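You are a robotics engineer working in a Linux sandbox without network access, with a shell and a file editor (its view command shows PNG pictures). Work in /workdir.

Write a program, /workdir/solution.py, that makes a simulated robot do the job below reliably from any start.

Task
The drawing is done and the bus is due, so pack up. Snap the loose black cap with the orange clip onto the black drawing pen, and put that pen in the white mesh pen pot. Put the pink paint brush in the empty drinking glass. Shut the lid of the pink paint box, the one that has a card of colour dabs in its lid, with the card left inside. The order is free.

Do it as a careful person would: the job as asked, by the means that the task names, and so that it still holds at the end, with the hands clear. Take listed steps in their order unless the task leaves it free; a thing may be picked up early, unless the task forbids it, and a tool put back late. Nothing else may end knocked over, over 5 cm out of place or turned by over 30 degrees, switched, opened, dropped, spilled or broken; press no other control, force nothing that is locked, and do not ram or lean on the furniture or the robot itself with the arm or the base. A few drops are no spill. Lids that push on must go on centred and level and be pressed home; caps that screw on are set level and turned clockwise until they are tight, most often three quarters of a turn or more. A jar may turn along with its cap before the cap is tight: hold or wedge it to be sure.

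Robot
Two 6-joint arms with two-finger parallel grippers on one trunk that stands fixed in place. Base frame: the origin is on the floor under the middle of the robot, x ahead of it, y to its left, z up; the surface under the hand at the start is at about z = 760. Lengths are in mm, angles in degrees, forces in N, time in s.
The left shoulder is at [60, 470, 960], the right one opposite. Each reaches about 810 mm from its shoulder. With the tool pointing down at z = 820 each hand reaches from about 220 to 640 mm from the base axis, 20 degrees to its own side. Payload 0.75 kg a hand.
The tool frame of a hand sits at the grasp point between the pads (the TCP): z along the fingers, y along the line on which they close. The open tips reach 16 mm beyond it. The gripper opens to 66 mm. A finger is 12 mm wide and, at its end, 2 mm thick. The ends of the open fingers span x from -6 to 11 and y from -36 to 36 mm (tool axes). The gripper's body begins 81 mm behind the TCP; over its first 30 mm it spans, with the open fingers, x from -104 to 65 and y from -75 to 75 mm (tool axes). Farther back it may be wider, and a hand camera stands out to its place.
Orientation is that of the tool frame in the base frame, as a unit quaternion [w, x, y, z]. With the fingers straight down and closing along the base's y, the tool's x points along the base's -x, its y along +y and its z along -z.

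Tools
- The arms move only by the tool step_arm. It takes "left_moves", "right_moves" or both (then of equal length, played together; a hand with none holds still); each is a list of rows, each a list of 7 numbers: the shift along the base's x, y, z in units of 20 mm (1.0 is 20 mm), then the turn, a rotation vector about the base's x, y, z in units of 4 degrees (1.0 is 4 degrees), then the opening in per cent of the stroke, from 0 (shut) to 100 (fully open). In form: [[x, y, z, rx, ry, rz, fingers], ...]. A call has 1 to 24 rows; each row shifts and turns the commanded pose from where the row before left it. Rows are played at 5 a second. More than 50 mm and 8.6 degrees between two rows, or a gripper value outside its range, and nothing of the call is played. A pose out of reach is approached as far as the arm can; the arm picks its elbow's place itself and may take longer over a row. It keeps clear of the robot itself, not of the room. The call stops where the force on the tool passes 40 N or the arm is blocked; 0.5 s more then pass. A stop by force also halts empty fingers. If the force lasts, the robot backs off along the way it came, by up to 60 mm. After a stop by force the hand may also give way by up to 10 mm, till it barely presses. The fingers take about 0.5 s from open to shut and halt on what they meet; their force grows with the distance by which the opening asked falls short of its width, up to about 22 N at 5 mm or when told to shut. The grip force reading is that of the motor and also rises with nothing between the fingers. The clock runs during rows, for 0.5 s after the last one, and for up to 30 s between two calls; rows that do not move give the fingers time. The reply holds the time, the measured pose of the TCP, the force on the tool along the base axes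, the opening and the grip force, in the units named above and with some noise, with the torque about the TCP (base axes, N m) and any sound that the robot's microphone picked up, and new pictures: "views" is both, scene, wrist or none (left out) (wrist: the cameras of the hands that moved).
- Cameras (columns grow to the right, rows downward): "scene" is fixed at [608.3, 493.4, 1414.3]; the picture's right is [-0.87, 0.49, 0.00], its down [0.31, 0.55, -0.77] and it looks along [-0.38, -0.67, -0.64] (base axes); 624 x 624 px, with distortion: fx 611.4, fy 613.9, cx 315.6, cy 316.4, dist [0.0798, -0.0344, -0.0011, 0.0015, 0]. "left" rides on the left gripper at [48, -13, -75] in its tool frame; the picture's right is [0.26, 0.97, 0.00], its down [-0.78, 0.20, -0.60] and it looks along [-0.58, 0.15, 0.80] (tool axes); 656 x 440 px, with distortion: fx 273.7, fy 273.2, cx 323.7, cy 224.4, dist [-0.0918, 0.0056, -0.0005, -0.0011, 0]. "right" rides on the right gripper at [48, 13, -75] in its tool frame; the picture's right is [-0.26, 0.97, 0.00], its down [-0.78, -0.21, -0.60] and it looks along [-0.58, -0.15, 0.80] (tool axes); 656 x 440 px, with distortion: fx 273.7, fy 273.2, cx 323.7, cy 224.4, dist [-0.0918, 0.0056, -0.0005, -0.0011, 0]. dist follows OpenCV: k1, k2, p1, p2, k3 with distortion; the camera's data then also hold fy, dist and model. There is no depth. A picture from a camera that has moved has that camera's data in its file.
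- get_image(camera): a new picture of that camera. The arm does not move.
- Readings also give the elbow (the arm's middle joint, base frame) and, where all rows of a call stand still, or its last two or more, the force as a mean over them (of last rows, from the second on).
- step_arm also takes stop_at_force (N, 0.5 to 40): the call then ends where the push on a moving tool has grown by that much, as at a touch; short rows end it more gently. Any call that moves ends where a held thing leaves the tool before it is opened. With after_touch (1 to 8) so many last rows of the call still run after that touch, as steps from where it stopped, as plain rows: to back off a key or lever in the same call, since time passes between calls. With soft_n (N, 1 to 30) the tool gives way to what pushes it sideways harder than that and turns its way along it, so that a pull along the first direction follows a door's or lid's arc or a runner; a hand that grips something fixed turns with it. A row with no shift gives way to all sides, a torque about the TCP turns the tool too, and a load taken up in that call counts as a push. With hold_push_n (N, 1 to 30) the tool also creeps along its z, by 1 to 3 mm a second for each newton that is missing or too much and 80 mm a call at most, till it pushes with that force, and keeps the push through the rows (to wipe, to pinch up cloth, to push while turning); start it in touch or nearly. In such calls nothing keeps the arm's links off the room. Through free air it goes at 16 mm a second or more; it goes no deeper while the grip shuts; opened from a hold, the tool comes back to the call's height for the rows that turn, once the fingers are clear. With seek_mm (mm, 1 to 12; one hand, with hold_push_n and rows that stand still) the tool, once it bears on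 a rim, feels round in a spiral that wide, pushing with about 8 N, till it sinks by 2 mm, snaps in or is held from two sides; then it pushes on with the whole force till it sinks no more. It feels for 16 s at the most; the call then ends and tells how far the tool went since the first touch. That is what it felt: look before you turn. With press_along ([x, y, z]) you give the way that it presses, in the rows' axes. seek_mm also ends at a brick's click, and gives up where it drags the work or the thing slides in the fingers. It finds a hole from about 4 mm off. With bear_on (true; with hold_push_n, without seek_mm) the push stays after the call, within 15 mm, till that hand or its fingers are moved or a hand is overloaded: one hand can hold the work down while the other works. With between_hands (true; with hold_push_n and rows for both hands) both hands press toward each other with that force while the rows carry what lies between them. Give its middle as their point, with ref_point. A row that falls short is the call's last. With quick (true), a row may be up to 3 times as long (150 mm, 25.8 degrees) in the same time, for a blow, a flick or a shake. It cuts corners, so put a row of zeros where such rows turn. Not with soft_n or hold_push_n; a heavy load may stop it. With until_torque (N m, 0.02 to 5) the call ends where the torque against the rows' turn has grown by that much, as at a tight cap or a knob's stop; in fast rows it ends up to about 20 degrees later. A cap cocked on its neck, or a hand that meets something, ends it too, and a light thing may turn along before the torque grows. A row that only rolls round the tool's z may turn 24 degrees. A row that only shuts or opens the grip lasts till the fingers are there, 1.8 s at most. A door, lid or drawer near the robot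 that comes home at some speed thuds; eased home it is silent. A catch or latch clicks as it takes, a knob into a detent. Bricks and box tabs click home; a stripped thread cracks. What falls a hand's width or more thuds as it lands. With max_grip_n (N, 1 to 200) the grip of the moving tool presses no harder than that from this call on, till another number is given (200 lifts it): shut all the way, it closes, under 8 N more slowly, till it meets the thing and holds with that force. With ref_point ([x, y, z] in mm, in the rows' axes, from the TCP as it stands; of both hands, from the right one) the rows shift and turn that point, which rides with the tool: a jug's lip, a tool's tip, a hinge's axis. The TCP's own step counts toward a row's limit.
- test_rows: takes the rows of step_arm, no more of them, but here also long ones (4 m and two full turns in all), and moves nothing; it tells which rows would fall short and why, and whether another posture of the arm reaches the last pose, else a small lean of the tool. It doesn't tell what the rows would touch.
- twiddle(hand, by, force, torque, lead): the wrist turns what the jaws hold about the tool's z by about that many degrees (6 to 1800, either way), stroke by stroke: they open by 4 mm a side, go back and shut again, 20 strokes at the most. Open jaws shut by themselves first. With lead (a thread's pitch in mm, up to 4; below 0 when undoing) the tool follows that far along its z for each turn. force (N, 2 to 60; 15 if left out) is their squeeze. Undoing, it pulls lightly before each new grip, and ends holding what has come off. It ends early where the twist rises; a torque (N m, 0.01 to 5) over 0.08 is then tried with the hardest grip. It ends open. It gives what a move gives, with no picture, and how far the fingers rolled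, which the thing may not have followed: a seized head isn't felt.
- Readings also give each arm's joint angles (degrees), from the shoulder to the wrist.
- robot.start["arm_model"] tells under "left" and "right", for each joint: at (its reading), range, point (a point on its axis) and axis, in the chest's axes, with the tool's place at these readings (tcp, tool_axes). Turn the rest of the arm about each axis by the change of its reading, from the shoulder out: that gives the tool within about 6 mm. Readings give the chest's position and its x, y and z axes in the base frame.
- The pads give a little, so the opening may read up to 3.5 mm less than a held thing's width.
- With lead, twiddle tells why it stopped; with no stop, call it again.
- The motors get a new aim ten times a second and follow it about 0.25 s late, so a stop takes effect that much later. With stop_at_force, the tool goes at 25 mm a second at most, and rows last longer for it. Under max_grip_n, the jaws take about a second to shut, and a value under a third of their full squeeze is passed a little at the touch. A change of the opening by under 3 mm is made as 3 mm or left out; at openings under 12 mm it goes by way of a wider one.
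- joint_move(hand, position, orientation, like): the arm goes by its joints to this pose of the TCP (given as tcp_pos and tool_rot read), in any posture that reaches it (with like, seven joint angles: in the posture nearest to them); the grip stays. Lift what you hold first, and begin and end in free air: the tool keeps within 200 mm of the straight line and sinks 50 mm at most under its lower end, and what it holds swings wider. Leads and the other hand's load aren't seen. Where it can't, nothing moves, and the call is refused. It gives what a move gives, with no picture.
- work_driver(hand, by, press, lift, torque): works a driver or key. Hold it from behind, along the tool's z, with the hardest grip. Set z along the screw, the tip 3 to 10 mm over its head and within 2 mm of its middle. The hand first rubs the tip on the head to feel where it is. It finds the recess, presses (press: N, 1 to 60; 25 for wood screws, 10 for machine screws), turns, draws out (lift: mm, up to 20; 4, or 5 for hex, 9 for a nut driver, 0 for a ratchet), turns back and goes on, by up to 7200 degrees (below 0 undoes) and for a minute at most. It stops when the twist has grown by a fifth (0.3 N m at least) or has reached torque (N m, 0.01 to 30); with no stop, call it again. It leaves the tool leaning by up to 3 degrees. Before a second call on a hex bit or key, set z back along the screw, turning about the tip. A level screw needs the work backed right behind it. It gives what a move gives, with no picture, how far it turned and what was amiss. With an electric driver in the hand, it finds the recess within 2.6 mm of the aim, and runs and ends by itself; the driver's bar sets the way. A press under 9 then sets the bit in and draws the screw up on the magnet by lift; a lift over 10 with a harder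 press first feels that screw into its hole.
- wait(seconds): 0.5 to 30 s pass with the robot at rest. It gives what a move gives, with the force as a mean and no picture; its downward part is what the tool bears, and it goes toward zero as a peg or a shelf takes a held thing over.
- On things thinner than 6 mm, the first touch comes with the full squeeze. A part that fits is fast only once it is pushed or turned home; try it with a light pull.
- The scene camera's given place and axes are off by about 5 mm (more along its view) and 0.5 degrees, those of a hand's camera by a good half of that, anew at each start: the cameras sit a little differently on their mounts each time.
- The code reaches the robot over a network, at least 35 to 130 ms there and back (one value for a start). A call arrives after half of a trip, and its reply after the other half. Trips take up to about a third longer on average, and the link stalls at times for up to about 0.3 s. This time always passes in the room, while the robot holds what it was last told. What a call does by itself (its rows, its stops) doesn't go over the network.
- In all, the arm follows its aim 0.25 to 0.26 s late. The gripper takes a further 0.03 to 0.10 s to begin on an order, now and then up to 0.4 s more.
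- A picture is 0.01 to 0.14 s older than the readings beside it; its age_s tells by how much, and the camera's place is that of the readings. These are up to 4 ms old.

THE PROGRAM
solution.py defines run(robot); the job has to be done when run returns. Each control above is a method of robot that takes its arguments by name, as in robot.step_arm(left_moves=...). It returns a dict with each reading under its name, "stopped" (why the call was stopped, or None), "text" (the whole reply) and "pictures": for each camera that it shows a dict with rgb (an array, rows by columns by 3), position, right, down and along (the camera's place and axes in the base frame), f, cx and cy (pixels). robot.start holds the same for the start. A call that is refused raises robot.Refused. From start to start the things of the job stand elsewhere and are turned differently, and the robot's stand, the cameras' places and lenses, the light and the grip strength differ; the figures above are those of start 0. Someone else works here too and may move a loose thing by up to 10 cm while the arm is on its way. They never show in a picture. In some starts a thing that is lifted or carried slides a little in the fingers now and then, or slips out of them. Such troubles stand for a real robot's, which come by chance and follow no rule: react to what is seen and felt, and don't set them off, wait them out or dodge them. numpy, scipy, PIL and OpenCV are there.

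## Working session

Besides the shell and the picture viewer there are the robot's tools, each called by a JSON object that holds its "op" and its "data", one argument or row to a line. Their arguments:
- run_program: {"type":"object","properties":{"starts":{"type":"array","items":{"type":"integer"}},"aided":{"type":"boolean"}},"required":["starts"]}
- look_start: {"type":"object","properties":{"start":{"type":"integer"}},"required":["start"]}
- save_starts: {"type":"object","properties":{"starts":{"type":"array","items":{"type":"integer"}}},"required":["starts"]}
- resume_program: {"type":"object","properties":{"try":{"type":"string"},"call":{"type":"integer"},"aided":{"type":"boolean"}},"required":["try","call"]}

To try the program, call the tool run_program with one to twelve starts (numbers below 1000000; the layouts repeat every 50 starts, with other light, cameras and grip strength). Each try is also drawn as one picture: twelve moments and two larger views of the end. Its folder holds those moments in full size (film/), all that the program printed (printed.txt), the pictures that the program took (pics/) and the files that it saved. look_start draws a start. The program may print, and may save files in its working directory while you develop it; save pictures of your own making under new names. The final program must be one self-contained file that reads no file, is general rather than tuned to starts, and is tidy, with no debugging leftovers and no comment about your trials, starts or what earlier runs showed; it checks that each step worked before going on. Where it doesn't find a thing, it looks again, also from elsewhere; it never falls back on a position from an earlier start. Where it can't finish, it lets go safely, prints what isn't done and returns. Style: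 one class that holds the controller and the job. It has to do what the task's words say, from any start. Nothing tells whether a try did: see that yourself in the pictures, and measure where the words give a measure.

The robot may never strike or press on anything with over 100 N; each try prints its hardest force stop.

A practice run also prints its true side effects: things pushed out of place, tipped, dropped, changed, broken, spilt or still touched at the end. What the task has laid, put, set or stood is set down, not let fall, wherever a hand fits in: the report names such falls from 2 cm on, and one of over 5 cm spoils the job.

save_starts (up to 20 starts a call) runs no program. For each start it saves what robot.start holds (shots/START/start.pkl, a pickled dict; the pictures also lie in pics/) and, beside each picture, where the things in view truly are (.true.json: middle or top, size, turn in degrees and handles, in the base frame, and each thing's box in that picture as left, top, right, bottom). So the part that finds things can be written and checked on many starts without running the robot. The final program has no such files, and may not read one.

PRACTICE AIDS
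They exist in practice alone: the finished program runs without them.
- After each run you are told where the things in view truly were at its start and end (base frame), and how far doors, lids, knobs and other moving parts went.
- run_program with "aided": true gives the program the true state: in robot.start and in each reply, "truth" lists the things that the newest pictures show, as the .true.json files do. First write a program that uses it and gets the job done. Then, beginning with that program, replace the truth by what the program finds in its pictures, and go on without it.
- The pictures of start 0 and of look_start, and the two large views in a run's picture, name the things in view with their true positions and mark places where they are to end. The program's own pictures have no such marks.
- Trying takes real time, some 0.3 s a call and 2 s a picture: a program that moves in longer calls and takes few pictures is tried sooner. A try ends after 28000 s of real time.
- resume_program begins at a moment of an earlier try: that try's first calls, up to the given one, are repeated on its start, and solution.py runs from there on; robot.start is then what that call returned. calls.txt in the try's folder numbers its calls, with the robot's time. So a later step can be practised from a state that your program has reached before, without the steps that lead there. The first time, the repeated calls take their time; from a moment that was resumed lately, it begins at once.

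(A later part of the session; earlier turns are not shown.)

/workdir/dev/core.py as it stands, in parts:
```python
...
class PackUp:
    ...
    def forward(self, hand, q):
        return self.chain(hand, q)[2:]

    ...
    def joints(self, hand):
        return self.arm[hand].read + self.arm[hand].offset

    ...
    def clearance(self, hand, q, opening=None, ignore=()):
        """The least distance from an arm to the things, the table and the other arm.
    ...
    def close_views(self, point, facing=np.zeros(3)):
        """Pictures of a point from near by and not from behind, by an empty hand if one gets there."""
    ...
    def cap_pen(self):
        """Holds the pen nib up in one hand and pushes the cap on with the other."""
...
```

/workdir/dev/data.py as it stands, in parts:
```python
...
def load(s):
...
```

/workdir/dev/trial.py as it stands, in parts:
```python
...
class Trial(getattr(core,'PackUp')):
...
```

```bash
cd /workdir/dev; cat parts/50_find.py; cat trial.py
```

```text
    # ------------------------------------------------------ finding the things

    def from_above(self, views, low, high, height, step):
        """A level grid, and for each view its feature maps on that grid and their weights."""
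        grid = self.level_grid(low, high, height, step)
        layers = []
        for view in views:
            maps = self.sample(view, view.maps, grid)
            seen = cv2.erode(maps[..., SEEN], np.ones((3, 3))) > 0.99
            layers.append((maps, seen * np.minimum(1, (200 / np.linalg.norm(grid - view.place, axis=2)) ** 2)))
        return grid, layers

    def work_area(self):
        return [self.lane.front - 100, self.lane.right], [self.lane.front + 350, self.lane.left]

    def locate_vessel(self, name, views, low, high, trusted=False):
        """Where, between two corners, views show a circle of edges at the height of a vessel's rim most clearly."""
        kind, step = VESSELS[name], 1.5
        grid, layers = self.from_above(views, np.subtract(low[:2], 45), np.add(high[:2], 45),
                                       TABLE + kind.rim_height, step)
        edges, black, weights = 0, 0, 0
        for maps, weight in layers:
            weight = weight > 0 if trusted else weight
            along_x, along_y = np.gradient(maps[..., TONE], step)
            slope = along_x + 1j * along_y
            edges += weight * slope ** 2 / (abs(slope) ** 2 + 0.015 ** 2)
            black += weight * maps[..., BLACK]
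            weights += weight
        offset = step * (np.arange(-32, 33)[:, None] + 1j * np.arange(-32, 33))
        band = np.exp(-((abs(offset) - kind.rim) / kind.band) ** 2)
        band /= band.sum()
        radial = band * np.exp(2j * np.angle(offset))

        def round_rim(image, kernel):
            return cv2.filter2D(image.astype(np.float32), -1, kernel, borderType=cv2.BORDER_CONSTANT)

        total = round_rim(weights, band) + 0.25
        score = (round_rim(edges.real, radial.real) + round_rim(edges.imag, radial.imag)) / total
        score -= blur(score, 8)
        white = round_rim(weights - black, band) / total
        score *= white > 0.6 if name == "pot" else 1
        if name == "glass" and "pot" in self.vessels:
            score *= np.linalg.norm(grid[..., :2] - self.vessels["pot"].place[:2], axis=2) > 60
        grid, score, total = (image[30:-30, 30:-30] for image in (grid, score, total))
        best = np.unravel_index(score.argmax(), score.shape)
        return Record(place=np.r_[grid[best][:2], TABLE], score=score[best], seen=total[best] - 0.25)

    def vessel_moved(self, name, views):
        """Whether views show that a vessel is no longer where it was."""
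        place = self.vessels[name].place
        views = [view for view in views if angle_between(view.place - place - VESSELS[name].height * Z, Z) < 70]
        if not views:
            return False
        here, around = (self.locate_vessel(name, views, place - reach, place + reach, True) for reach in (9, 120))
        elsewhere = around.score > here.score + 0.12
        return self.alarm(name, here.seen > 0.7 and (here.score < 0.14 or elsewhere)
                          or around.seen > 0.7 and around.score > 0.28 and elsewhere)

    def alarm(self, name, seems_moved):
        """Whether to believe a glance that a thing has moved: not if closer looks keep finding it in place."""
        self.alarms[name] += bool(seems_moved)
        return seems_moved and self.alarms[name] <= 3

    def rod_evidence(self, name, views, ends, axes):
        """How well the views bear out each pose of a slim thing: by its outline and by its mark.

        Each of the two comes as a sum and as the most that the sum could be.
        """
        kind = RODS[name]
        stations, radii = kind.profile
        along = np.linspace(stations[0], stations[-1], 3 * int(min(kind.length / 7, 14))).reshape(-1, 3)
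        radius = np.interp(along, stations, radii)[..., None]
        axis = axes[:, None, None, :, 2]
        spine = ends[:, None, None] + along[..., None] * axis
        colour, first, last, stand_off = kind.mark
        on_and_off = np.r_[np.linspace(first, last, 12), first - 8, first - 5, last + 5, last + 8]
        marks = ends[:, None] + on_and_off[:, None] * axes[:, None, :, 2] + stand_off * axes[:, None, :, 0]
        sums = np.zeros((4, len(ends)))
        for view in views:
            sight = spine[:, len(along) // 2, None, :1] - view.place
            distance = np.linalg.norm(sight, axis=-1, keepdims=True)
            sight /= distance
            across = np.cross(axis, sight)
            across /= np.linalg.norm(across, axis=-1, keepdims=True) + 1e-9
            upward = np.cross(sight, across)
            gap = 0.3 + 1.2 * distance / view.focal[0]
            pairs = [[spine + side * (radius + way * gap) * across for side in (-1, 1)] for way in (-1, 1)]
            bulge = kind.radius * abs((sight * axis).sum(-1, keepdims=True))
            for points, way in zip(pairs, (-1, 1)):
                points += [ends[:, None, None] + end * kind.length * axis
                           + (2 * end - 1) * (bulge + way * gap) * upward
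                           + np.array([[-0.4], [0], [0.4]]) * radii[-end] * across for end in kind.ends]
            inner, outer = (self.sample(view, view.maps, np.concatenate(points, axis=1)) for points in pairs)
            weight = np.minimum(1, 200 / distance.ravel()) ** 2
            seen = np.minimum(inner, outer)[..., SEEN].min(-1) > 0.99
            seen = seen * np.r_[np.ones(2 * len(along)), np.full(len(kind.ends), 2)] * weight[:, None]
            contrast = abs((outer - inner)[..., TONE].mean(-1))
            black = 1
            if "pen" in name:
                body = self.sample(view, view.maps, spine + [[-0.5], [0], [0.5]] * radius * across)
                black = 1 - 2.5 * np.median((1 - body[..., BLACK]) * body[..., SEEN], axis=-1).mean(1)
            mark = self.sample(view, view.maps, marks)
            shown = mark[..., colour] * mark[..., SEEN]
            shown = np.maximum(shown[:, :12].mean(1) - 0.7 * (stand_off == 0) * shown[:, 12:].mean(1), 0)
            facing = np.clip(1.5 - stand_off / 3 * (sight[:, 0, 0] * axes[:, :, 0]).sum(1), 0, 1) * weight
            sums += [black * (seen * contrast / (contrast + 0.25)).sum(1), seen.sum(1),
                     facing * shown, facing * mark[:, :12, SEEN].mean(1)]
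        return sums

    def rod_scores(self, name, views, ends, axes, expected=False):
        """One score for each pose. Where the thing is expected, its mark may well be hidden."""
        outline, outline_most, mark, mark_most = self.rod_evidence(name, views, ends, axes)
        doubt = 2 + min(RODS[name].length, 130) / 20
        return (outline / (outline_most + doubt) - 0.1) * (0.25 + np.sqrt((mark + 0.1 * expected) / (mark_most + 0.15)))

    def narrow_down(self, scores, start, spread):
        """The values near a start to which scores(), which takes many at once, gives the most."""
        middle, spread = np.array(start, float), np.array(spread, float)
        for _ in range(9):
            values = middle + spread * self.random.normal(size=(150, len(middle)))
            values[0] = middle
            best = values[np.argsort(-scores(values))[:15]]
            middle, spread = best.mean(0), 0.35 * spread + 0.8 * best.std(0)
        return middle[None]

    def fit_rod(self, name, views, poses, start, spread, expected=False):
        """The best of the ends and axes that poses() makes from values near a start."""
        def scores(values):
            return self.rod_scores(name, views, *poses(values), expected)

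        values = self.narrow_down(scores, start, spread)
        ends, axes = poses(values)
        return Record(name=name, end=ends[0], axes=axes[0], score=scores(values)[0], sure=False)

    def locate_rod(self, name, views, low, high):
        """Poses at which views show a slim thing on the table, lying or (the cap) standing, the best first."""
        kind = RODS[name]
        colour, first, last, stand_off = kind.mark
        anchor = np.array([stand_off, 0, (first + last) / 2])
        views = [self.without_hidden(view) for view in views]
        found = []
        for standing in (True, False) if name == "cap" else (False,):
            def poses(values):
                """From x and y of the mark's middle, the heading, and the roll about the thing's axis."""
                tilt = np.full(len(values), 0 if standing else 90)
                axes = Rotation.from_euler("ZYZ", np.c_[values[:, 2], tilt, values[:, 3]], degrees=True).as_matrix()
                ends = np.c_[values[:, :2] - (axes @ anchor)[:, :2],
                             np.full(len(values), TABLE + (0 if standing else kind.radius))]
                return ends, axes

            rolls = (100, 180, 260) if stand_off and not standing else (0,)
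            seeds = self.mark_spots(name, views, low, high, TABLE + (anchor[2] if standing else kind.radius))
            tries = np.array([[*seed, yaw, roll] for seed in seeds for yaw in range(0, 360, 3) for roll in rolls])
            scores = self.rod_scores(name, views, *poses(tries)).reshape(len(seeds), -1)
            for best in np.argsort(-scores.max(1))[:4]:
                start = tries.reshape(len(seeds), -1, 4)[best, scores[best].argmax()]
                if not stand_off:  # the spot may lie anywhere along the thing
                    slid = np.array([start + [*slide * heading(start[2])[:2], way, 0]
                                     for slide in range(-130, 131, 2) for way in (0, 180)])
                    start = slid[self.rod_scores(name, views, *poses(slid)).argmax()]
                spread = [2, 2, 20, 0] if standing else [2, 2, 200 / kind.length, 25 * (stand_off > 0)]
                found.append(self.fit_rod(name, views, poses, start, spread))
        return sorted(found, key=lambda rod: -rod.score)

    def without_hidden(self, view):
        """A view in which the table behind the vessels and the box's lid counts as not seen."""
        hinge, axes = self.lid_frame(self.box, self.box.lid)
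        corners = itertools.product((0, -LID_LENGTH), (-BOX_HALF[1], BOX_HALF[1]), (0, LID_THICK))
        solids = [hinge + np.array(list(corners)) @ axes.T]
        for name, vessel in self.vessels.items():
            kind = VESSELS[name]
            solids.append([vessel.place + radius * heading(angle) + height * Z for angle in range(0, 360, 20)
                           for radius, height in ((kind.foot + 8, 0), (kind.radius + 3, kind.height))])
        mask = view.maps[..., SEEN].copy()
        for points in solids:
            self.cover(view, mask, np.array(points))
        return Record(**{**vars(view), "maps": np.dstack([view.maps[..., :SEEN], mask])})

    def mark_spots(self, name, views, low, high, height):
        """The places at this height where the views agree best on a small spot of the colour of a thing's mark."""
        grid, layers = self.from_above(views, low, high, height, 1.5)
        total = sum(weight for _, weight in layers) + 0.3
        spots = blur(sum(weight * maps[..., RODS[name].mark[0]] for maps, weight in layers) / total, 1.2)
        spots -= 1.5 * blur(spots, 8)
        local = (grid - self.box.place) @ turn(Z, self.box.yaw)
        spots[(abs(local[..., :2]) < BOX_HALF).all(-1)] = -1
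        brush = self.rods.get("brush")
        if brush and name != "brush" and brush.score > RODS["brush"].sure:
            spots[self.rod_distance(brush, grid * [1, 1, 0] + TABLE * Z) < 9] = -1
        seeds = []
        for _ in range(24):
            row, column = np.unravel_index(spots.argmax(), spots.shape)
            seeds.append(grid[row, column, :2])
            spots[max(row - 12, 0):row + 13, max(column - 12, 0):column + 13] = -1
        return seeds

    def close_views(self, point, facing=np.zeros(3)):
        """Pictures of a point from near by and not from behind, by an empty hand if one gets there."""
        hands = sorted(HANDS, key=lambda hand: np.linalg.norm(point - self.arm[hand].shoulder)
                       + 400 * bool(self.arm[hand].load))
        views = []
        for distances, hand in itertools.product(((140, 230), (230, 330)), hands):
            if len(views) < 2:
                self.make_way(self.other(hand), point)
                views += self.look_at(hand, point, distances, 3,
                                      lambda sight: sight[2] < -0.6 and sight @ facing < 0.1)
        return views

    def find_vessel(self, name):
        """Looks closely at where a vessel was last seen and, if it is gone, all over the table.

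        Gives the last views.
        """
        guess = self.vessels.get(name)
        for _ in range(5):
            if not guess:
                self.vessels.pop(name, None)
                guess = self.locate_vessel(name, self.survey(), *self.work_area())
            views = self.close_views(guess.place + VESSELS[name].height * Z)
            if not views:
                raise Trouble("no hand gets a view of the %s" % name)
            found = self.locate_vessel(name, views, guess.place - 120, guess.place + 120)
            if found.score < 0.2:
                guess = None
                continue
            moved = np.linalg.norm(found.place - guess.place) > 20
            self.vessels[name] = guess = found
            if not moved and found.score > 0.24:
                return views
        raise Trouble("the %s was not found" % name)

    def find_rod(self, name):
        """Looks closely at where a slim thing was last seen and, if it is gone, all over the table."""
        kind = RODS[name]
        guesses = [self.rods[name]] if name in self.rods else []
        if guesses and guesses[0].sure:
            return guesses[0]
        surveys = 0
        for _ in range(10):
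            if not guesses:
                if surveys == 2:
                    break
                surveys += 1
                guesses = self.locate_rod(name, self.survey(), *self.work_area())[:3]
            guess = guesses.pop(0)
            place = self.middle(guess)
            views = self.close_views(place, guess.axes[:, 0] * (guess.score > 0 and guess.axes[2, 2] > 0.7))
            for vessel in list(self.vessels):
                if vessel not in self.stood.values() and self.vessel_moved(vessel, views):
                    self.find_vessel(vessel)
            if views:
                found = self.locate_rod(name, views, place - 170, place + 170)[0]
                if found.score > kind.sure and np.linalg.norm(self.middle(found) - place) < 30:
                    self.rods[name], found.sure = found, True
                    self.stood.pop(name, None)
                    return found
                if found.score > max(0.6 * kind.sure, guess.score * (np.linalg.norm(found.end - guess.end) < 10)):
                    guesses.insert(0, found)
        self.rods.pop(name, None)
        raise Trouble("the %s was not found" % name)

    def rod_moved(self, rod, view):
        """Whether a view shows that a slim thing is no longer where it was found on the table."""
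        def poses(values):
            return rod.end + np.c_[values, np.zeros(len(values))], np.tile(rod.axes, (len(values), 1, 1))

        seen = self.fit_rod(rod.name, [view], poses, [0, 0], [1, 1], True)
        return self.alarm(rod.name, seen.score < 0.06 or np.linalg.norm(seen.end - rod.end) > 4.5)

    def streak_in(self, vessel_name, views):
        """How clearly views show a streak from a vessel's floor to its rim: dark in the pot, pink in the glass."""
        place, kind = self.vessels[vessel_name].place, VESSELS[vessel_name]
        images = [np.dstack([-2.5 * blur(view.maps[..., TONE], 1) if vessel_name == "pot"
                             else 2 * view.maps[..., PINK], view.maps[..., SEEN]]) for view in views]

        def scores(values):
            """From the bearings of its foot and of where it leans on the rim, and how far out the foot is."""
            foot, rim = (place + np.c_[reach * np.cos(angle), reach * np.sin(angle), 0 * angle + height]
                         for angle, reach, height in ((values[:, 0], values[:, 2], kind.floor),
                                                      (values[:, 1], kind.rim - 6, kind.height)))
            spine = np.linspace(foot, rim, 12, axis=1)
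            total, count = 0, 4
            for view, image in zip(views, images):
                across = np.cross(rim - foot, foot - view.place)[:, None]
                across *= 9 / np.linalg.norm(across, axis=2, keepdims=True)
                left, middle, right = (self.sample(view, image, spine + side * across) for side in (-1, 0, 1))
                seen = (left * middle * right)[..., 1]
                total += (seen * np.clip(middle - np.maximum(left, right), -0.5, 1)[..., 0]).sum(1)
                count += seen.sum(1)
            return total / count

        tries = self.random.uniform(0, [2 * np.pi, 2 * np.pi, kind.foot], (10000, 3))
        return scores(self.narrow_down(scores, tries[scores(tries).argmax()], [0.1, 0.05, 2]))[0]

    def fit_load(self, load, tcp, axes, views):
        """How views show a load to lie between the pads; most likely it has hardly moved."""
        axis = load.axes[:, 2]
        along = (PAD - load.end) @ axis

        def poses(values):
            """From the slide along the load, its shifts across and towards a pad, and its swivel."""
            swivel = Rotation.from_rotvec(values[:, 3:] * Y, degrees=True).as_matrix()
            pivot = load.end * [1, 0, 1] + along * axis + values[:, 1:3] @ [np.cross(Y, axis), Y]
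            ends = pivot - (along + values[:, :1]) * (swivel @ axis)
            return tcp + ends @ axes.T, axes @ swivel @ load.axes

        def scores(values):
            return (self.rod_support(load.name, views, *poses(values))
                    - 0.3 * np.log1p((values / [2, 1.5, 0.5, 3]) ** 2).sum(1))

        spreads = np.array([[1.5, 1, 0.5, 2.5], [4, 2, 0.5, 6], [12, 5, 0.5, 18], [4, 2, 0.5, 60]])
        tries = self.random.normal(size=(6000, 4)) * np.tile(spreads, (1500, 1))
        values = np.vstack([self.narrow_down(scores, start, [2, 0.7, 0.4, 1.5])
                            for start in tries[np.argsort(-scores(tries))[:3]]])
        best = scores(values).argmax()
        ends, turned = poses(values)
        return Record(name=load.name, end=ends[best], axes=turned[best], score=scores(values)[best])

    def rod_support(self, name, views, ends, axes):
        """The evidence for each pose of a slim thing that is known to be there, less what chance would give."""
        outline, outline_most, mark, mark_most = self.rod_evidence(name, views, ends, axes)
        return outline - 0.2 * outline_most + 5 * (mark - 0.1 * mark_most)

    def measure_load(self, hand, views):
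        """Notes how a load lies between the pads, as these views show it; tells whether they do so clearly."""
        seen = self.fit_load(self.arm[hand].load, *self.pose(hand), views)
        if seen.score > 0:
            self.arm[hand].load = self.as_load(seen, *self.pose(hand))
        return seen.score > 3

    def inspect(self, hand, target):
        """Measures a load with its hand's camera and with the other one, aimed at a point."""
        closing = self.pose(hand)[1][:, 1]
        views = [self.look(hand, hand)]
        for distances, squareness in (((130, 210), 0.65), ((130, 300), 0.4)):
            views += self.look_at(self.other(hand), target, distances, 2, shown=hand,
                                  accept=lambda sight: sight[2] < -0.25 and abs(sight @ closing) > squareness)
            if self.measure_load(hand, views):
                break

"""Logging subclass for aided trials: compares what the program finds with the truth."""
from exp import *
import core
KEY={'pen':'drawing pen','cap':'pen cap','brush':'round paint','capped pen':'drawing pen','pot':'pen pot','glass':'drinking'}
def pack(v):
    d=dict(vars(v)); d['rgb']=cv2.imencode('.png',v.rgb.astype(np.uint8))[1]; d['mask']=cv2.imencode('.png',v.maps[...,SEEN].astype(np.uint8))[1]; del d['maps']; return d
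def unpack(d):
    v=Record(**d); v.rgb=cv2.imdecode(d['rgb'],1).astype(np.float32); v.maps=PackUp.features(v.rgb,cv2.imdecode(d['mask'],0).astype(np.float32)); return v
class Trial(getattr(core,'PackUp')):
    gauge=None; recent=None; count=0
    def tr(s,name):
        t=[t for n,t in s.robot.truth.items() if KEY.get(name,name) in n]; return t[0] if t else None
    def w(s,p): return s.gauge[0]+turn(Z,s.gauge[1])@(np.array(p,float)-s.gauge[2])
    def err(s,rod):
        t=s.tr(rod.name)
        if not t or not s.gauge: return ''
        m=rod.end+rod.axes[:,2]*73 if rod.name=='capped pen' else s.middle(rod)
        tilt=angle_between(rod.axes[:,2],Z); tilt=min(tilt,180-tilt)
        return 'err %s tilt %.0f/%s'%(np.round(m-s.w(t['centre']),1),90-tilt if rod.name=='brush' else tilt,t['tilt'])
    def say(s,*a): log('%d t%.0f'%(s.robot.n,s.state['t']),*a)
    def keep(s,tag,**k):
        s.count+=1; t={n:(s.w(s.tr(n)['centre']) if s.gauge else None,s.tr(n)['yaw'],s.tr(n)['tilt']) for n in KEY if s.tr(n)}
        pickle.dump(dict(views=[pack(v) for v in s.recent or []],truth=t,box=s.box,lane=s.lane,vessels=s.vessels,**k),open('v%02d_%s.pkl'%(s.count,tag.replace(' ','')),'wb')); s.recent=[]
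    def look(s,*a,**k):
        v=super().look(*a,**k); s.watch(); s.recent=(s.recent or [])+[v]; return v
    def calibrate(s):
        r=super().calibrate(); lid=s.tr('box lid')
        if lid: s.gauge=(s.box.place.copy(),s.box.yaw,np.array(lid['pivot'])-[60,80,22])
        s.say('box',s.box.place,round(s.box.yaw,1),s.box.lid); s.recent=[]; return r
    def take_stock(s):
        super().take_stock(); s.recent=[]; s.say('stock',*['%s %.2f'%(n,r.score) for n,r in {**s.vessels,**s.rods}.items()])
    def find_rod(s,name):
        s.recent=[]
        try: r=super().find_rod(name)
        except Trouble: s.keep('lost_'+name); raise
        if s.recent: s.say('found',name,'%.2f'%r.score,s.err(r),len(s.recent),'views'); s.keep('find_'+name,rod=r)
        return r
    def find_vessel(s,name):
        s.recent=[]
        v=super().find_vessel(name); r=s.vessels[name]; t=s.tr(name); s.say('found',name,'%.2f'%r.score,t and s.gauge and np.round((r.place-s.w(t['centre']))[:2],1),len(s.recent),'views'); s.keep('find_'+name); return v
    def fit_rod(s,*a,**k):
        s.fitted=super().fit_rod(*a,**k); return s.fitted
    def rod_moved(s,rod,view):
        r=super().rod_moved(rod,view); s.say('  hover moved',r,'%.2f'%s.fitted.score,np.round(s.fitted.end-rod.end,1)); s.keep('hover_'+rod.name,rod=rod); return r
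    def locate_vessel(s,*a):
        r=super().locate_vessel(*a); s.located=getattr(s,'located',[])[-1:]+[r]; return r
    def vessel_moved(s,name,views):
        r=super().vessel_moved(name,views)
        if views and (r or s.located[0].seen>.3): s.say('    check',name,bool(r),''.join(v.camera[0] for v in views),'here %.2f seen %.1f around %.2f seen %.1f'%(s.located[0].score,s.located[0].seen,s.located[1].score,s.located[1].seen))
        return r
    def box_pose(s,g):
        r=super().box_pose(g)
        if s.gauge: s.say('    box seen',np.round(r[0]-s.box.place,1),'%.1f'%(r[1]-s.box.yaw),len(g.pans),'pans')
        return r
    def watch_over(s,plan,target,*a):
        v=super().watch_over(plan,target,*a); s.say('  watcher',[(x.camera,round(np.linalg.norm(x.place-target)),round(90-angle_between(x.place-target,Z))) for x in v]); return v
    def streak_in(s,*a):
        s.standing=super().streak_in(*a); return s.standing
    def stands_in(s,name,vn,views):
        r=super().stands_in(name,vn,views)
        if s.stood.get(name): s.say('  stands in',r,'%.2f'%getattr(s,'standing',-1)); s.recent=views; s.keep('in_'+vn,name=name)
        return r
    def set_down(s,h): s.say('  set down',h,s.arm[h].load.name); super().set_down(h)
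    def push_cap_on(s,h,c):
        s.pushing=h
        try: super().push_cap_on(h,c)
        finally: s.pushing=None
    pushing=None
    def load_text(s,h):
        l=s.arm[h].load; a=l.axes[:,2]; al=(PAD-l.end)@a
        return 'along %.1f off %.1f slant %.1f'%(al,(l.end-PAD)@np.cross(Y,a)*-np.sign(a[0]),-np.degrees(np.arctan2(a[0],a[2])))
    def pick(s,rod,plan):
        s.say('  pick',rod.name,plan.hand,np.round(plan.values,1),'score %.0f'%plan.score,np.round(plan.postures[-1])); super().pick(rod,plan)
        s.say('  picked',s.load_text(plan.hand),'width',s.state[plan.hand+'_grip_width'])
    places=None; inhand=None
    def command(s,h,aims,**k):
        try: return super().command(h,aims,**k)
        finally:
            s.watch()
            if 'hold_push_n' in k and all(a.load for a in s.arm.values()):
                pen=s.held(s.other(h)); s.say('    push',k['hold_push_n'],k.get('seek_mm'),np.round((s.held(h).end-pen.end)@pen.axes,1))
    def watch(s):
        if not s.gauge: return
        if s.places is None: s.places={}; s.inhand={}
        now={t['name']:t for t in s.robot.last.get('truth') or []}
        for n,key in [*KEY.items(),('box','new paint box lid')]:
            t=[t for m,t in now.items() if key in m]
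            if not t or n=='capped pen': continue
            t=t[0]; c=s.w(t.get('pivot',t['centre'])); hs=[h for h in HANDS if s.arm[h].load and n in s.arm[h].load.name]
            if hs:
                s.places.pop(n,None); tcp,ax=s.pose(hs[0]); p=ax.T@(c-tcp); old=s.inhand.get((n,hs[0]))
                if old is None: s.inhand[n,hs[0]]=p
                elif np.linalg.norm(p-old)>3.5: s.say('    ~ SLID',n,hs[0],np.round(p-old,1),'down is',np.round(-ax[2],1)); s.inhand[n,hs[0]]=p
            else:
                for h in HANDS: s.inhand.pop((n,h),None)
                old=s.places.setdefault(n,c)
                if np.linalg.norm(c-old)>3: s.say('    ~ MOVED',n,np.round(c-old),'to',t['centre'],t.get('tilt')); s.places[n]=c
    def grip(s,h,o,**k):
        w=super().grip(h,o,**k); t1,a=s.pose(h); z=(t1+a@[2.3,0,16])[2]-TABLE
        if o==0 and z<20: s.say('    grip',h,w,'tip z %.1f'%z)
        return w
    def fit_load(s,*a): s.seen=super().fit_load(*a); return s.seen
    def measure_load(s,h,views):
        s.recent=list(views); text=s.load_text(h); load=s.arm[h].load; clear=super().measure_load(h,views); tcp,ax=s.pose(h); before=Record(name=load.name,end=tcp+ax@load.end,axes=ax@load.axes)
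        s.say('  inspect',before.name,'%.1f'%s.seen.score,len(s.recent),'| was',text,s.err(before),'| now',s.load_text(h),s.err(s.held(h)))
        s.keep('inspect_'+before.name,rod=s.held(h),before=before,pose=s.pose(h),load=load); return clear
    def plan_meeting(s,*a):
        t0=time.process_time(); p=super().plan_meeting(*a); s.say('  meeting',p and (round(p.score),np.round(p.values[:7]))); return p
    def plan_stow(s,h,l,n,like=None):
        p=super().plan_stow(h,l,n,like)
        if l is s.arm[h].load: s.say('  plan_stow',h,p and (round(p.score),np.round(p.values)))
        return p
    def let_go(s,h,**k):
        l=s.arm[h].load; show=l and not k
        if show: r=s.held(h); s.say('  let go',h,l.name,s.tr(l.name) and s.tr(l.name).get('foot_top_z'),s.err(r))
        super().let_go(h,**k)
    def attempt(s,step,*a):
        def logged(*a):
            try: step(*a)
            except (Trouble,s.robot.Refused) as e: s.say('TROUBLE',step.__name__,*a,':',repr(e)); raise
        ok=super().attempt(logged,*a); s.recent=[]
        if step.__name__!='park' or not ok: s.say('DONE' if ok else 'FAILED',step.__name__,*a); save_state(s,step.__name__+''.join(a).replace(' ','')+'.state')
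        return ok
```

```bash
cd /workdir; ls runs/033_start4 | head -50; sed -n 170,200p runs/033_start4/calls.txt | cut -c1-260; cat dev/exp.py
```

```text
calls.txt
cap_pen.state
film
film.png
out.txt
pics
printed.txt
shut_lid.state
solution.py
stowbrushglass.state
stowcappedpenpot.state
take_stock.state
v01_find_cap.pkl
v02_find_pen.pkl
v03_hover_pen.pkl
v04_hover_cap.pkl
v05_inspect_pen.pkl
v06_find_pot.pkl
v07_inspect_cappedpen.pkl
v08_inspect_cappedpen.pkl
v09_in_pot.pkl
v10_find_glass.pkl
v11_find_brush.pkl
v12_hover_brush.pkl
v13_inspect_brush.pkl
v14_in_glass.pkl
170 356.3 s step_arm
171 357.4 s wait
172 357.4 s get_image
173 362.9 s step_arm
174 364.0 s step_arm
175 365.0 s wait
176 365.1 s get_image
177 369.8 s step_arm
178 371.3 s step_arm
179 372.1 s step_arm
180 372.8 s step_arm
181 373.6 s step_arm
182 374.3 s step_arm
183 375.9 s step_arm
184 380.3 s step_arm
185 382.9 s step_arm
186 385.4 s step_arm
187 386.5 s step_arm
188 388.5 s step_arm
189 390.2 s joint_move
190 395.7 s step_arm
191 399.4 s step_arm
192 400.8 s joint_move
193 405.3 s step_arm
194 409.0 s step_arm
195 411.4 s step_arm
196 412.4 s wait
197 412.5 s get_image
198 417.9 s step_arm
199 420.1 s step_arm
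200 421.1 s wait
import sys, pickle, time, traceback; sys.path.insert(0,'/workdir/dev')
from core import *
np.set_printoptions(precision=2,suppress=True,linewidth=160)
LOG=None
def log(*a):
    global LOG
    if LOG is None: LOG=open('out.txt','w')
    print(*a,file=LOG,flush=True)
class Spy:
    """wraps the robot: counts calls, logs sounds and stops"""
    def __init__(s,robot): s.r=robot; s.start=robot.start; s.Refused=robot.Refused; s.n=0; s.truth={}; s.note(robot.start)
    def note(s,d):
        for t in d.get('truth') or []: s.truth[t['name']]=t
    def __getattr__(s,name):
        f=getattr(s.r,name)
        def g(**k):
            try: d=f(**k)
            except s.Refused as e: log('  [refused',name,str(e)[:200],']'); raise
            s.n+=1; s.note(d); s.last=d
            ex=[l for l in d['text'].split('\n') if not l.startswith(('t:','left_','right_','chest','right joints','left joints','stops so','truth','hardest press'))]
            if ex and name!='get_image': log('  [call',s.n,'t',d.get('t'),']',' | '.join(ex)[:300])
            return d
        return g
def T(job,key):
    return [t for n,t in job.robot.truth.items() if key in n][0]
def truth_world(job):
    lid=T(job,'box lid'); job.box=Record(place=np.array(lid['pivot'])-[60,80,22],yaw=0.,lid=lid['now'])
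    for n,k,r,h in (('pot','pen pot',41,98),('glass','drinking glass',38,105)):
        job.things[n]=Record(place=np.r_[T(job,k)['centre'][:2],TABLE],radius=r,height=h)
    job.lane=Record(front=job.box.place[0]-60,left=job.box.place[1]+210,right=job.box.place[1]-640)
    job.things['cap']=Record(place=job.box.place+[-10,-101,0],radius=7,height=37)
def dump(obj,name):
    def strip(o):
        if isinstance(o,Record):
            d=dict(vars(o))
            if 'rgb' in d: d['rgb']=d['rgb'].astype(np.uint8)
            return Record(**{k:strip(v) for k,v in d.items()})
        if isinstance(o,(list,tuple)): return [strip(x) for x in o]
        if isinstance(o,dict): return {k:strip(v) for k,v in o.items()}
        return o
    pickle.dump(strip(obj),open(name,'wb'))
def save_state(job,name):
    pickle.dump({k:v for k,v in vars(job).items() if k not in('robot','state')},open(name,'wb'))
    log('state saved at call',job.robot.n,'t',job.state['t'])
def load_state(cls,robot,name):
    job=cls.__new__(cls); vars(job).update(pickle.load(open(name,'rb'))); job.robot=Spy(robot); job.note(job.robot.wait(seconds=0.5))
    return job
```

```bash
cd /workdir; grep -v '^ ' runs/033_start4/out.txt | cut -c1-220 | sed -n 1,80p
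```

```text
67 t138 box [397.41 131.95 760.  ] -0.0 118.0
99 t185 stock pot 0.39 glass 0.39 brush 0.63 pen 0.29 cap 0.38
99 t185 DONE take_stock
state saved at call 99 t 184.9
103 t200   watcher [('right', 327, 46)]
103 t200     box seen [ 0.2 -0.1  0. ] -0.2 23 pans
107 t208     box seen [-0.2  0.1  0. ] 0.2 24 pans
118 t230 DONE shut_lid
state saved at call 118 t 229.5
130 t250 found cap 0.33 err [0.8 1.2 0.5] tilt 0/0 3 views
141 t275     check pot False rrr here 0.41 seen 0.8 around 0.41 seen 0.8
141 t275     check glass False rrr here 0.37 seen 1.4 around 0.37 seen 1.4
141 t275 found pen 0.28 err [0.3 0.6 0. ] tilt 90/90 3 views
141 t275   pick pen right [  0.6   0.    0.5 -18.   -0.7] score 17 [ 46.  45.  78.  -7.  35. -40.]
147 t287   hover moved False 0.32 [-0.1  0.4  0. ]
151 t292     grip right 8.6 tip z 3.2
153 t295   picked along 52.6 off 7.0 slant 76.4 width 8.3
153 t295   pick cap left [ 0.3  0.9  1.   0.  -0.3] score 24 [ 50.  43.  78.  12.  48. -44.]
159 t308   hover moved False 0.20 [-0.6 -0.4  0. ]
162 t312     grip left 10.8 tip z 14.6
164 t314   picked along 23.3 off -1.9 slant 164.2 width 10.8
164 t314   meeting (92, array([389.,  11., 811., -63., 179.,  46., -96.]))
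167 t352     ~ SLID pen right [-1.4 -1.4  4.4] down is [-1.  -0.   0.2]
176 t365   inspect pen 7.4 3 | was along 52.6 off 7.0 slant 76.4 err [-0.3 -4.7  1.8] tilt 1/6 | now along 49.8 off 11.2 slant 70.3 err [1.6 0.5 0.3] tilt 6/6
184 t380     push 12 4 [-0.6 -0.3 26.7]
185 t383     push 13 None [-0.7  0.1 27.4]
186 t385     push 17 None [-1.  -0.6 28. ]
191 t399 DONE cap_pen
state saved at call 191 t 399.4
193 t405     ~ MOVED box [-11.  48.   0.] to [399.0, 171.0, 788.0] None
205 t430 found pot 0.45 [-1.1 -0.5] 3 views
205 t430   plan_stow left None
205 t430   meeting (88, array([415., -76., 870., -89.,  99., -71.,  72.]))
217 t484   inspect capped pen 18.6 3 | was along 13.7 off -1.9 slant -15.8 err [0.5 0.6 0.1] tilt 81/81 | now along 13.6 off -0.4 slant -16.9 err [0.9 0.5 0.2] tilt 81/81
228 t508     ~ SLID pen right [44.6 -0.5 15. ] down is [-0.7 -0.   0.7]
231 t516   plan_stow right (45, array([ 180.,   17., -180.]))
236 t530   watcher [('left', 275, 46)]
238 t539     ~ SLID pen right [-2.9  2.6 -2.1] down is [ 0.9 -0.   0.4]
238 t539     ~ SLID cap right [-1.9  2.5 -2.2] down is [ 0.9 -0.   0.4]
242 t541     check pot False lr here 0.32 seen 1.0 around 0.33 seen 1.0
242 t541   inspect capped pen 8.6 2 | was along 118.6 off 0.9 slant 127.5 err [-0.7 -1.4 -4. ] tilt 17/163 | now along 115.9 off 3.9 slant 127.6 err [ 1.6 -1.4 -0.5] tilt 17/163
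242 t541   plan_stow right (43, array([ 182.,   14., -180.]))
248 t551     check pot False lr here 0.30 seen 0.5 around 0.30 seen 0.5
248 t551   let go right capped pen [774.0, 900.0] err [ 1.5 -0.5 -1.1] tilt 13/166
255 t557   stands in True 0.64
255 t557 DONE stow capped pen pot
state saved at call 255 t 556.7
268 t582 found glass 0.39 [ 1. -1.] 3 views
278 t609 found brush 0.67 err [-0.1  2.   0.8] tilt 0/1 3 views
278 t609   pick brush right [ 0.3  0.   0.5  0.1 -0.2] score 40 [ 59.  40.  87. -14.  66. -36.]
283 t622   hover moved False 0.47 [-0.3  0.5  0. ]
287 t627     grip right 6.1 tip z 1.4
289 t629   picked along 119.7 off 6.2 slant 107.3 width 6.1
289 t629   plan_stow right (45, array([-46.,  17.,  10.]))
294 t644   watcher [('left', 283, 38)]
300 t654     check glass False lr here 0.27 seen 1.0 around 0.27 seen 1.0
300 t654   inspect brush 7.8 2 | was along 119.7 off 6.2 slant 107.3 err [ 0.3 -0.3 -0.3] tilt 73/78 | now along 121.6 off 6.8 slant 114.9 err [ 3.4 -2.4 -2.2] tilt 80/78
300 t654   plan_stow right (45, array([-41.,  17.,   8.]))
306 t664     check glass False lr here 0.38 seen 0.8 around 0.38 seen 0.8
306 t664   let go right brush [773.0, 955.0] err [ 2.6 -2.1 -2.3] tilt 73/71
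313 t670   stands in True 0.78
313 t670 DONE stow brush glass
state saved at call 313 t 670.3
```

```bash
cd /workdir; ls runs | tr '\n' ' '; grep -l "MOVED box" runs/*/out.txt; grep "MOVED box" runs/*/out.txt | cut -c1-200; cat runs/033_start4/printed.txt | head; ls runs/033_start4/film runs/033_start4/pics | head -100
```

```text
003_start0 004_start0 004_start4 005_start0 006_start0 006_start16 007_start0 007_start1 008_start0 009_start0 010_start0 010_start1 010_start16 010_start2 011_start0 012_start0 013_start0 014_start0 015_start0 016_start0 017_start0 017_start16 018_start1 018_start10 018_start13 018_start17 018_start2 018_start28 018_start4 018_start5 018_start6 018_start9 019_start0 020_start0 021_start0 022_start0 023_start0 024_start0 025_start0 026_start0 026_start16 026_start2 026_start5 027_start0 028_start0 029_start0 030_start0 030_start16 030_start2 031_start0 031_start22 031_start28 032_start1 032_start13 032_start17 032_start22 032_start27 032_start7 033_start10 033_start11 033_start12 033_start14 033_start15 033_start3 033_start4 033_start6 033_start8 033_start9 runs/026_start2/out.txt
runs/026_start5/out.txt
runs/030_start0/out.txt
runs/032_start1/out.txt
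runs/033_start11/out.txt
runs/033_start3/out.txt
runs/033_start4/out.txt
runs/026_start2/out.txt:113 t208     ~ MOVED box [-3.  1.  0.] to [395.0, 232.0, 788.0] None
runs/026_start5/out.txt:116 t234     ~ MOVED box [-3.  1.  0.] to [447.0, 131.0, 788.0] None
runs/030_start0/out.txt:190 t412     ~ MOVED box [-10.  44.   0.] to [392.0, 123.0, 788.0] None
runs/030_start0/out.txt:195 t425     ~ MOVED box [0. 4. 0.] to [392.0, 125.0, 788.0] None
runs/032_start1/out.txt:113 t235     ~ MOVED box [-8. -0.  0.] to [443.0, 79.0, 790.0] None
runs/033_start11/out.txt:115 t228     ~ MOVED box [-3.  1.  0.] to [446.0, 81.0, 788.0] None
runs/033_start3/out.txt:428 t935     ~ MOVED box [-5.  7.  0.] to [394.0, 88.0, 788.0] None
runs/033_start4/out.txt:193 t405     ~ MOVED box [-11.  48.   0.] to [399.0, 171.0, 788.0] None
runs/033_start4/film:
00_0s.png
01_25s.png
02_59s.png
03_94s.png
04_129s.png
05_164s.png
06_207s.png
07_262s.png
08_341s.png
09_458s.png
10_564s.png
11_679s.png

runs/033_start4/pics:
000_left.json
000_left.png
000_right.json
000_right.png
000_scene.json
000_scene.png
005_left.json
005_left.png
009_left.json
009_left.png
013_left.json
013_left.png
016_left.json
016_left.png
020_left.json
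020_left.png
023_left.json
023_left.png
027_left.json
027_left.png
032_left.json
032_left.png
036_left.json
036_left.png
039_left.json
039_left.png
045_right.json
045_right.png
048_right.json
048_right.png
053_right.json
053_right.png
059_right.json
059_right.png
066_right.json
066_right.png
071_right.json
071_right.png
076_right.json
076_right.png
081_right.json
081_right.png
085_right.json
085_right.png
090_right.json
090_right.png
093_right.json
093_right.png
097_right.json
097_right.png
100_right.json
100_right.png
104_right.json
104_right.png
107_right.json
107_right.png
110_right.json
110_right.png
114_right.json
114_right.png
118_left.json
118_left.png
122_left.json
122_left.png
127_right.json
127_right.png
132_right.json
132_right.png
150_left.json
150_left.png
153_left.json
153_left.png
158_left.json
158_left.png
163_right.json
163_right.png
167_right.json
167_right.png
170_right.json
170_right.png
177_right.json
177_right.png
190_left.json
190_left.png
202_right.json
```

```bash
cd /workdir; grep -n "" runs/030_start0/out.txt | cut -c1-260 | sed -n '/meeting/,$p' | head -60; sed -n 172,200p runs/030_start0/calls.txt
```

```text
23:154 t296   meeting (89, array([394., -60., 796., -84., 160.,   4., -90.]))
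24:166 t341   inspect pen 7.0 3 | was along 52.7 off 7.6 slant 71.8 err [ 0.9 -0.7  1.2] tilt 20/20 | now along 53.4 off 9.3 slant 72.3 err [0.9 1.  1.2] tilt 20/20
25:  [call 170 t 354.4 ] the left tool went since the first touch: [1.2, -15.9, -22.8] | heard: snap | stopped in row 2 (left hand): it sank and bears again, or is held from two sides; the commanded pose is now the measured one
26:170 t354     push 12 4 [-3.5 -0.3 31.2]
27:175 t360 DONE cap_pen
28:state saved at call 175 t 359.6
29:176 t362     ~ SLID pen left [-65.6  -4.9 -16.5] down is [0.3 0.4 0.9]
30:176 t362     ~ SLID cap left [-5.9  0.4 -2.7] down is [0.3 0.4 0.9]
31:185 t382     ~ SLID pen left [-2.2  0.2 -2.9] down is [0.3 0.4 0.9]
32:187 t383 found pot 0.53 [-0.5  0.2] 3 views
33:187 t383   plan_stow left None
34:187 t383   meeting (90, array([ 395.,  -79.,  842.,  -91.,  100., -164.,  -19.]))
35:190 t412     ~ SLID pen left [-13.9   0.7 -43.3] down is [-0.9  0.3  0.4]
36:190 t412     ~ SLID cap left [-1.9  1.1 -4.5] down is [-0.9  0.3  0.4]
37:190 t412     ~ MOVED box [-10.  44.   0.] to [392.0, 123.0, 788.0] None
38:195 t425     ~ MOVED box [0. 4. 0.] to [392.0, 125.0, 788.0] None
39:199 t428   inspect capped pen -0.6 3 | was along 11.5 off -1.8 slant -17.1 err [-19.4 -93.2  40.9] tilt 80/38 | now along 11.5 off -1.8 slant -17.1 err [-19.4 -93.2  40.9] tilt 80/38
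40:207 t440 TROUBLE stow capped pen pot : Trouble('the right hand missed the capped pen')
41:210 t454     ~ SLID pen left [ 0.1  0.3 -6.5] down is [-0.9  0.3  0.4]
42:223 t485 found pot 0.56 [-0.5  0.2] 3 views
43:223 t485   plan_stow left None
44:223 t485   meeting (94, array([ 395.,  -82.,  802., -102.,  111., -145.,    7.]))
45:236 t538   inspect capped pen -2.5 3 | was along 11.5 off -1.8 slant -17.1 err [-52.4 -92.9  10.3] tilt 69/61 | now along 11.5 off -1.8 slant -17.1 err [-52.4 -92.9  10.3] tilt 69/61
46:248 t557 TROUBLE stow capped pen pot : Trouble('the right hand missed the capped pen')
47:261 t586 found pot 0.53 [-0.5  0.2] 3 views
48:261 t586   plan_stow left None
49:261 t586   meeting (89, array([ 401.,  -62.,  865.,  -33.,  109., -163., -180.]))
50:274 t640   inspect capped pen 0.8 3 | was along 11.5 off -1.8 slant -17.1 err [ 78.7 -72.   21.7] tilt 71/51 | now along 11.5 off -1.8 slant -17.1 err [ 78.7 -72.   21.7] tilt 71/51
51:283 t659 TROUBLE stow capped pen pot : Trouble('the right hand missed the capped pen')
52:284 t664     ~ SLID pen left [  8.7  -1.1 -21.5] down is [-0.8  0.3  0.6]
53:284 t664     ~ SLID cap left [ 1.9 -1.6 -5.6] down is [-0.8  0.3  0.6]
54:295 t682 found pot 0.52 [-0.5  0.2] 3 views
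55:295 t682   plan_stow left None
56:295 t682   meeting (89, array([ 394.,  -87.,  852.,  -90.,   95., -129.,  -50.]))
57:308 t736   inspect capped pen -2.5 3 | was along 11.5 off -1.8 slant -17.1 err [ -32.8 -111.3   15. ] tilt 85/71 | now along 11.5 off -1.8 slant -17.1 err [ -32.8 -111.3   15. ] tilt 85/71
58:319 t753 TROUBLE stow capped pen pot : Trouble('the right hand missed the capped pen')
59:331 t776 found pot 0.54 [-0.5  0.2] 3 views
60:331 t776   plan_stow left None
61:331 t776   meeting (94, array([ 411.,  -72.,  804., -106.,  114., -120.,  -17.]))
62:342 t816   inspect capped pen -3.4 3 | was along 11.5 off -1.8 slant -17.1 err [-63.  -93.8 -27.9] tilt 65/91 | now along 11.5 off -1.8 slant -17.1 err [-63.  -93.8 -27.9] tilt 65/91
63:355 t838 TROUBLE stow capped pen pot : Trouble('the right hand missed the capped pen')
64:368 t864 found pot 0.53 [-0.5  0.2] 3 views
65:368 t864   plan_stow left None
66:368 t864   meeting (90, array([ 389.,  -92.,  834., -115.,  119.,  -68.,   58.]))
67:378 t902   inspect capped pen -3.1 3 | was along 11.5 off -1.8 slant -17.1 err [-70.9 -62.  -68.4] tilt 61/126 | now along 11.5 off -1.8 slant -17.1 err [-70.9 -62.  -68.4] tilt 61/126
68:389 t924 TROUBLE stow capped pen pot : Trouble('the right hand missed the capped pen')
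69:402 t955 found pot 0.52 [-0.5 -1.3] 3 views
70:402 t955   plan_stow left None
71:402 t955   meeting (89, array([ 444.,  -73.,  863.,  -97.,  106., -112.,  -69.]))
72:413 t999   inspect capped pen -1.3 3 | was along 11.5 off -1.8 slant -17.1 err [ -51.3 -102.9  -15.8] tilt 74/88 | now along 11.5 off -1.8 slant -17.1 err [ -51.3 -102.9  -15.8] tilt 74/88
73:423 t1019 TROUBLE stow capped pen pot : Trouble('the right hand missed the capped pen')
74:437 t1048 found pot 0.54 [1.  0.2] 3 views
75:437 t1048   plan_stow left None
76:437 t1048   meeting (90, array([392., -73., 846., -89., 101., 180.,   2.]))
77:448 t1092   inspect capped pen 0.2 3 | was along 11.5 off -1.8 slant -17.1 err [   1.9 -115.6   20.9] tilt 79/59 | now along 11.5 off -1.8 slant -17.1 err [   1.9 -115.6   20.9] tilt 79/59
78:458 t1106 TROUBLE stow capped pen pot : Trouble('the right hand missed the capped pen')
79:458 t1106 FAILED stow capped pen pot
80:state saved at call 458 t 1106.4
81:458 t1106   set down left capped pen
82:461 t1118     ~ SLID pen left [ 3.   2.3 -5.5] down is [-0.7 -0.   0.7]
172 355.9 s joint_move
173 356.7 s step_arm
174 357.6 s step_arm
175 359.6 s step_arm
176 362.0 s step_arm
177 366.3 s step_arm
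178 368.2 s step_arm
179 369.2 s wait
180 369.3 s get_image
181 372.3 s step_arm
182 373.4 s wait
183 373.4 s get_image
184 379.0 s step_arm
185 382.2 s step_arm
186 383.2 s wait
187 383.3 s get_image
188 405.2 s step_arm
189 410.7 s step_arm
190 411.6 s step_arm
191 415.3 s step_arm
192 416.4 s wait
193 416.4 s get_image
194 421.9 s step_arm
195 425.3 s step_arm
196 426.3 s wait
197 426.4 s get_image
198 427.5 s wait
199 427.5 s get_image
200 429.2 s step_arm
```

```bash
cd /workdir; sed -n '/176 t365/,/205 t430/p' runs/033_start4/out.txt | cut -c1-330
```

```text
176 t365   inspect pen 7.4 3 | was along 52.6 off 7.0 slant 76.4 err [-0.3 -4.7  1.8] tilt 1/6 | now along 49.8 off 11.2 slant 70.3 err [1.6 0.5 0.3] tilt 6/6
  [call 184 t 380.3 ] the left tool went since the first touch: [0.0, -1.3, -7.5] | stopped in row 2 (left hand): it sank and bears again, or is held from two sides; the commanded pose is now the measured one
184 t380     push 12 4 [-0.6 -0.3 26.7]
185 t383     push 13 None [-0.7  0.1 27.4]
  [call 186 t 385.4 ] heard: snap
186 t385     push 17 None [-1.  -0.6 28. ]
  [refused joint_move it found no way there; nothing moved ]
  [refused joint_move it found no way there; nothing moved ]
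  [refused joint_move it found no way there; nothing moved ]
  [refused joint_move it found no way there; nothing moved ]
191 t399 DONE cap_pen
state saved at call 191 t 399.4
193 t405     ~ MOVED box [-11.  48.   0.] to [399.0, 171.0, 788.0] None
205 t430 found pot 0.45 [-1.1 -0.5] 3 views
```

```bash
cd /workdir/dev; export OMP_NUM_THREADS=1; cat > t16.py <<'E'
from trial import *
job=Trial.__new__(Trial); vars(job).update(pickle.load(open('../runs/033_start4/cap_pen.state','rb')))
job.state={'t':0,'left_grip_width':10.8,'right_grip_width':24}
print(job.box, job.lane.front, {k:v.place for k,v in job.vessels.items()}, job.arm['left'].adrift)
def follow(hand,path,**k):
    for q in [job.joints(hand)]+list(path):
        tcp,ax=job.forward(hand,q); l=job.arm[hand].load
        print(hand,np.round(tcp),'tail',np.round(tcp+ax@(l.end+136.5*l.axes[:,2])),'clear %.1f'%job.clearance(hand,q), np.round(q))
    raise SystemExit
job.follow=follow
job.close_views(job.vessels['pot'].place+98*Z)
E
python3 t16.py; python3 - <<'E'
import json
for n in ('163_right','167_right','170_right','177_right'):
    d=json.load(open('/workdir/runs/033_start4/pics/%s.json'%n)); print(n,{k:d[k] for k in d if k in('position','t')})
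E
```

```text
namespace(score=np.float32(0.7349557), yaw=np.float64(-0.055187207432466634), lid=0.0, place=array([397.41, 131.94, 760.  ])) 336.6946838212221 {'pot': array([556.19, -77.16, 760.  ]), 'glass': array([ 503.69, -197.16,  760.  ])} True
left [390.  11. 890.] tail [397.  21. 760.] clear -15.9 [ 60.  40.  64. -18.  67.  47.]
left [390.  11. 890.] tail [397.  21. 760.] clear -15.9 [ 60.  40.  64. -18.  67.  47.]
left [390.  11. 890.] tail [397.  21. 760.] clear -15.9 [ 60.  40.  64. -18.  67.  47.]
left [390.  11. 890.] tail [397.  21. 760.] clear -15.9 [ 60.  40.  64. -18.  67.  47.]
left [395.  18. 893.] tail [401.  29. 764.] clear -12.4 [ 59.  39.  65. -18.  67.  48.]
left [403.  33. 900.] tail [409.  44. 771.] clear -5.5 [ 58.  37.  67. -18.  67.  49.]
left [414.  56. 910.] tail [419.  68. 781.] clear -16.0 [ 56.  35.  69. -18.  68.  51.]
left [424.  80. 920.] tail [427.  92. 790.] clear -9.8 [ 53.  32.  71. -18.  69.  53.]
left [432. 104. 929.] tail [434. 116. 800.] clear -0.5 [ 51.  30.  74. -19.  70.  56.]
left [438. 128. 938.] tail [439. 140. 809.] clear 8.4 [ 49.  28.  76. -19.  71.  58.]
left [443. 153. 947.] tail [443. 165. 817.] clear 16.9 [ 47.  25.  78. -19.  71.  60.]
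left [446. 177. 955.] tail [446. 190. 825.] clear 25.0 [ 45.  23.  81. -19.  72.  62.]
left [448. 203. 963.] tail [447. 215. 833.] clear 33.0 [ 42.  20.  83. -19.  73.  64.]
left [448. 229. 971.] tail [446. 242. 841.] clear 48.4 [ 40.  17.  86. -20.  74.  67.]
left [447. 247. 976.] tail [445. 259. 846.] clear 62.5 [ 38.  16.  87. -20.  74.  68.]
left [447. 256. 978.] tail [444. 268. 848.] clear 63.1 [ 37.  15.  88. -20.  75.  69.]
left [449. 255. 973.] tail [446. 267. 843.] clear 63.1 [ 37.  15.  88. -20.  74.  69.]
left [453. 252. 962.] tail [450. 265. 832.] clear 55.7 [ 37.  17.  88. -20.  73.  70.]
left [459. 249. 945.] tail [456. 261. 815.] clear 39.1 [ 37.  19.  88. -20.  70.  70.]
left [462. 247. 934.] tail [460. 259. 804.] clear 27.8 [ 37.  20.  88. -20.  69.  71.]
left [464. 246. 928.] tail [461. 258. 798.] clear 22.1 [ 37.  21.  88. -20.  68.  71.]
163_right {'position': [364.2, -122.9, 937.9]}
167_right {'position': [424.3, 27.5, 967.4]}
170_right {'position': [320.3, -14.2, 908.5]}
177_right {'position': [427.7, -130.3, 871.4]}
```

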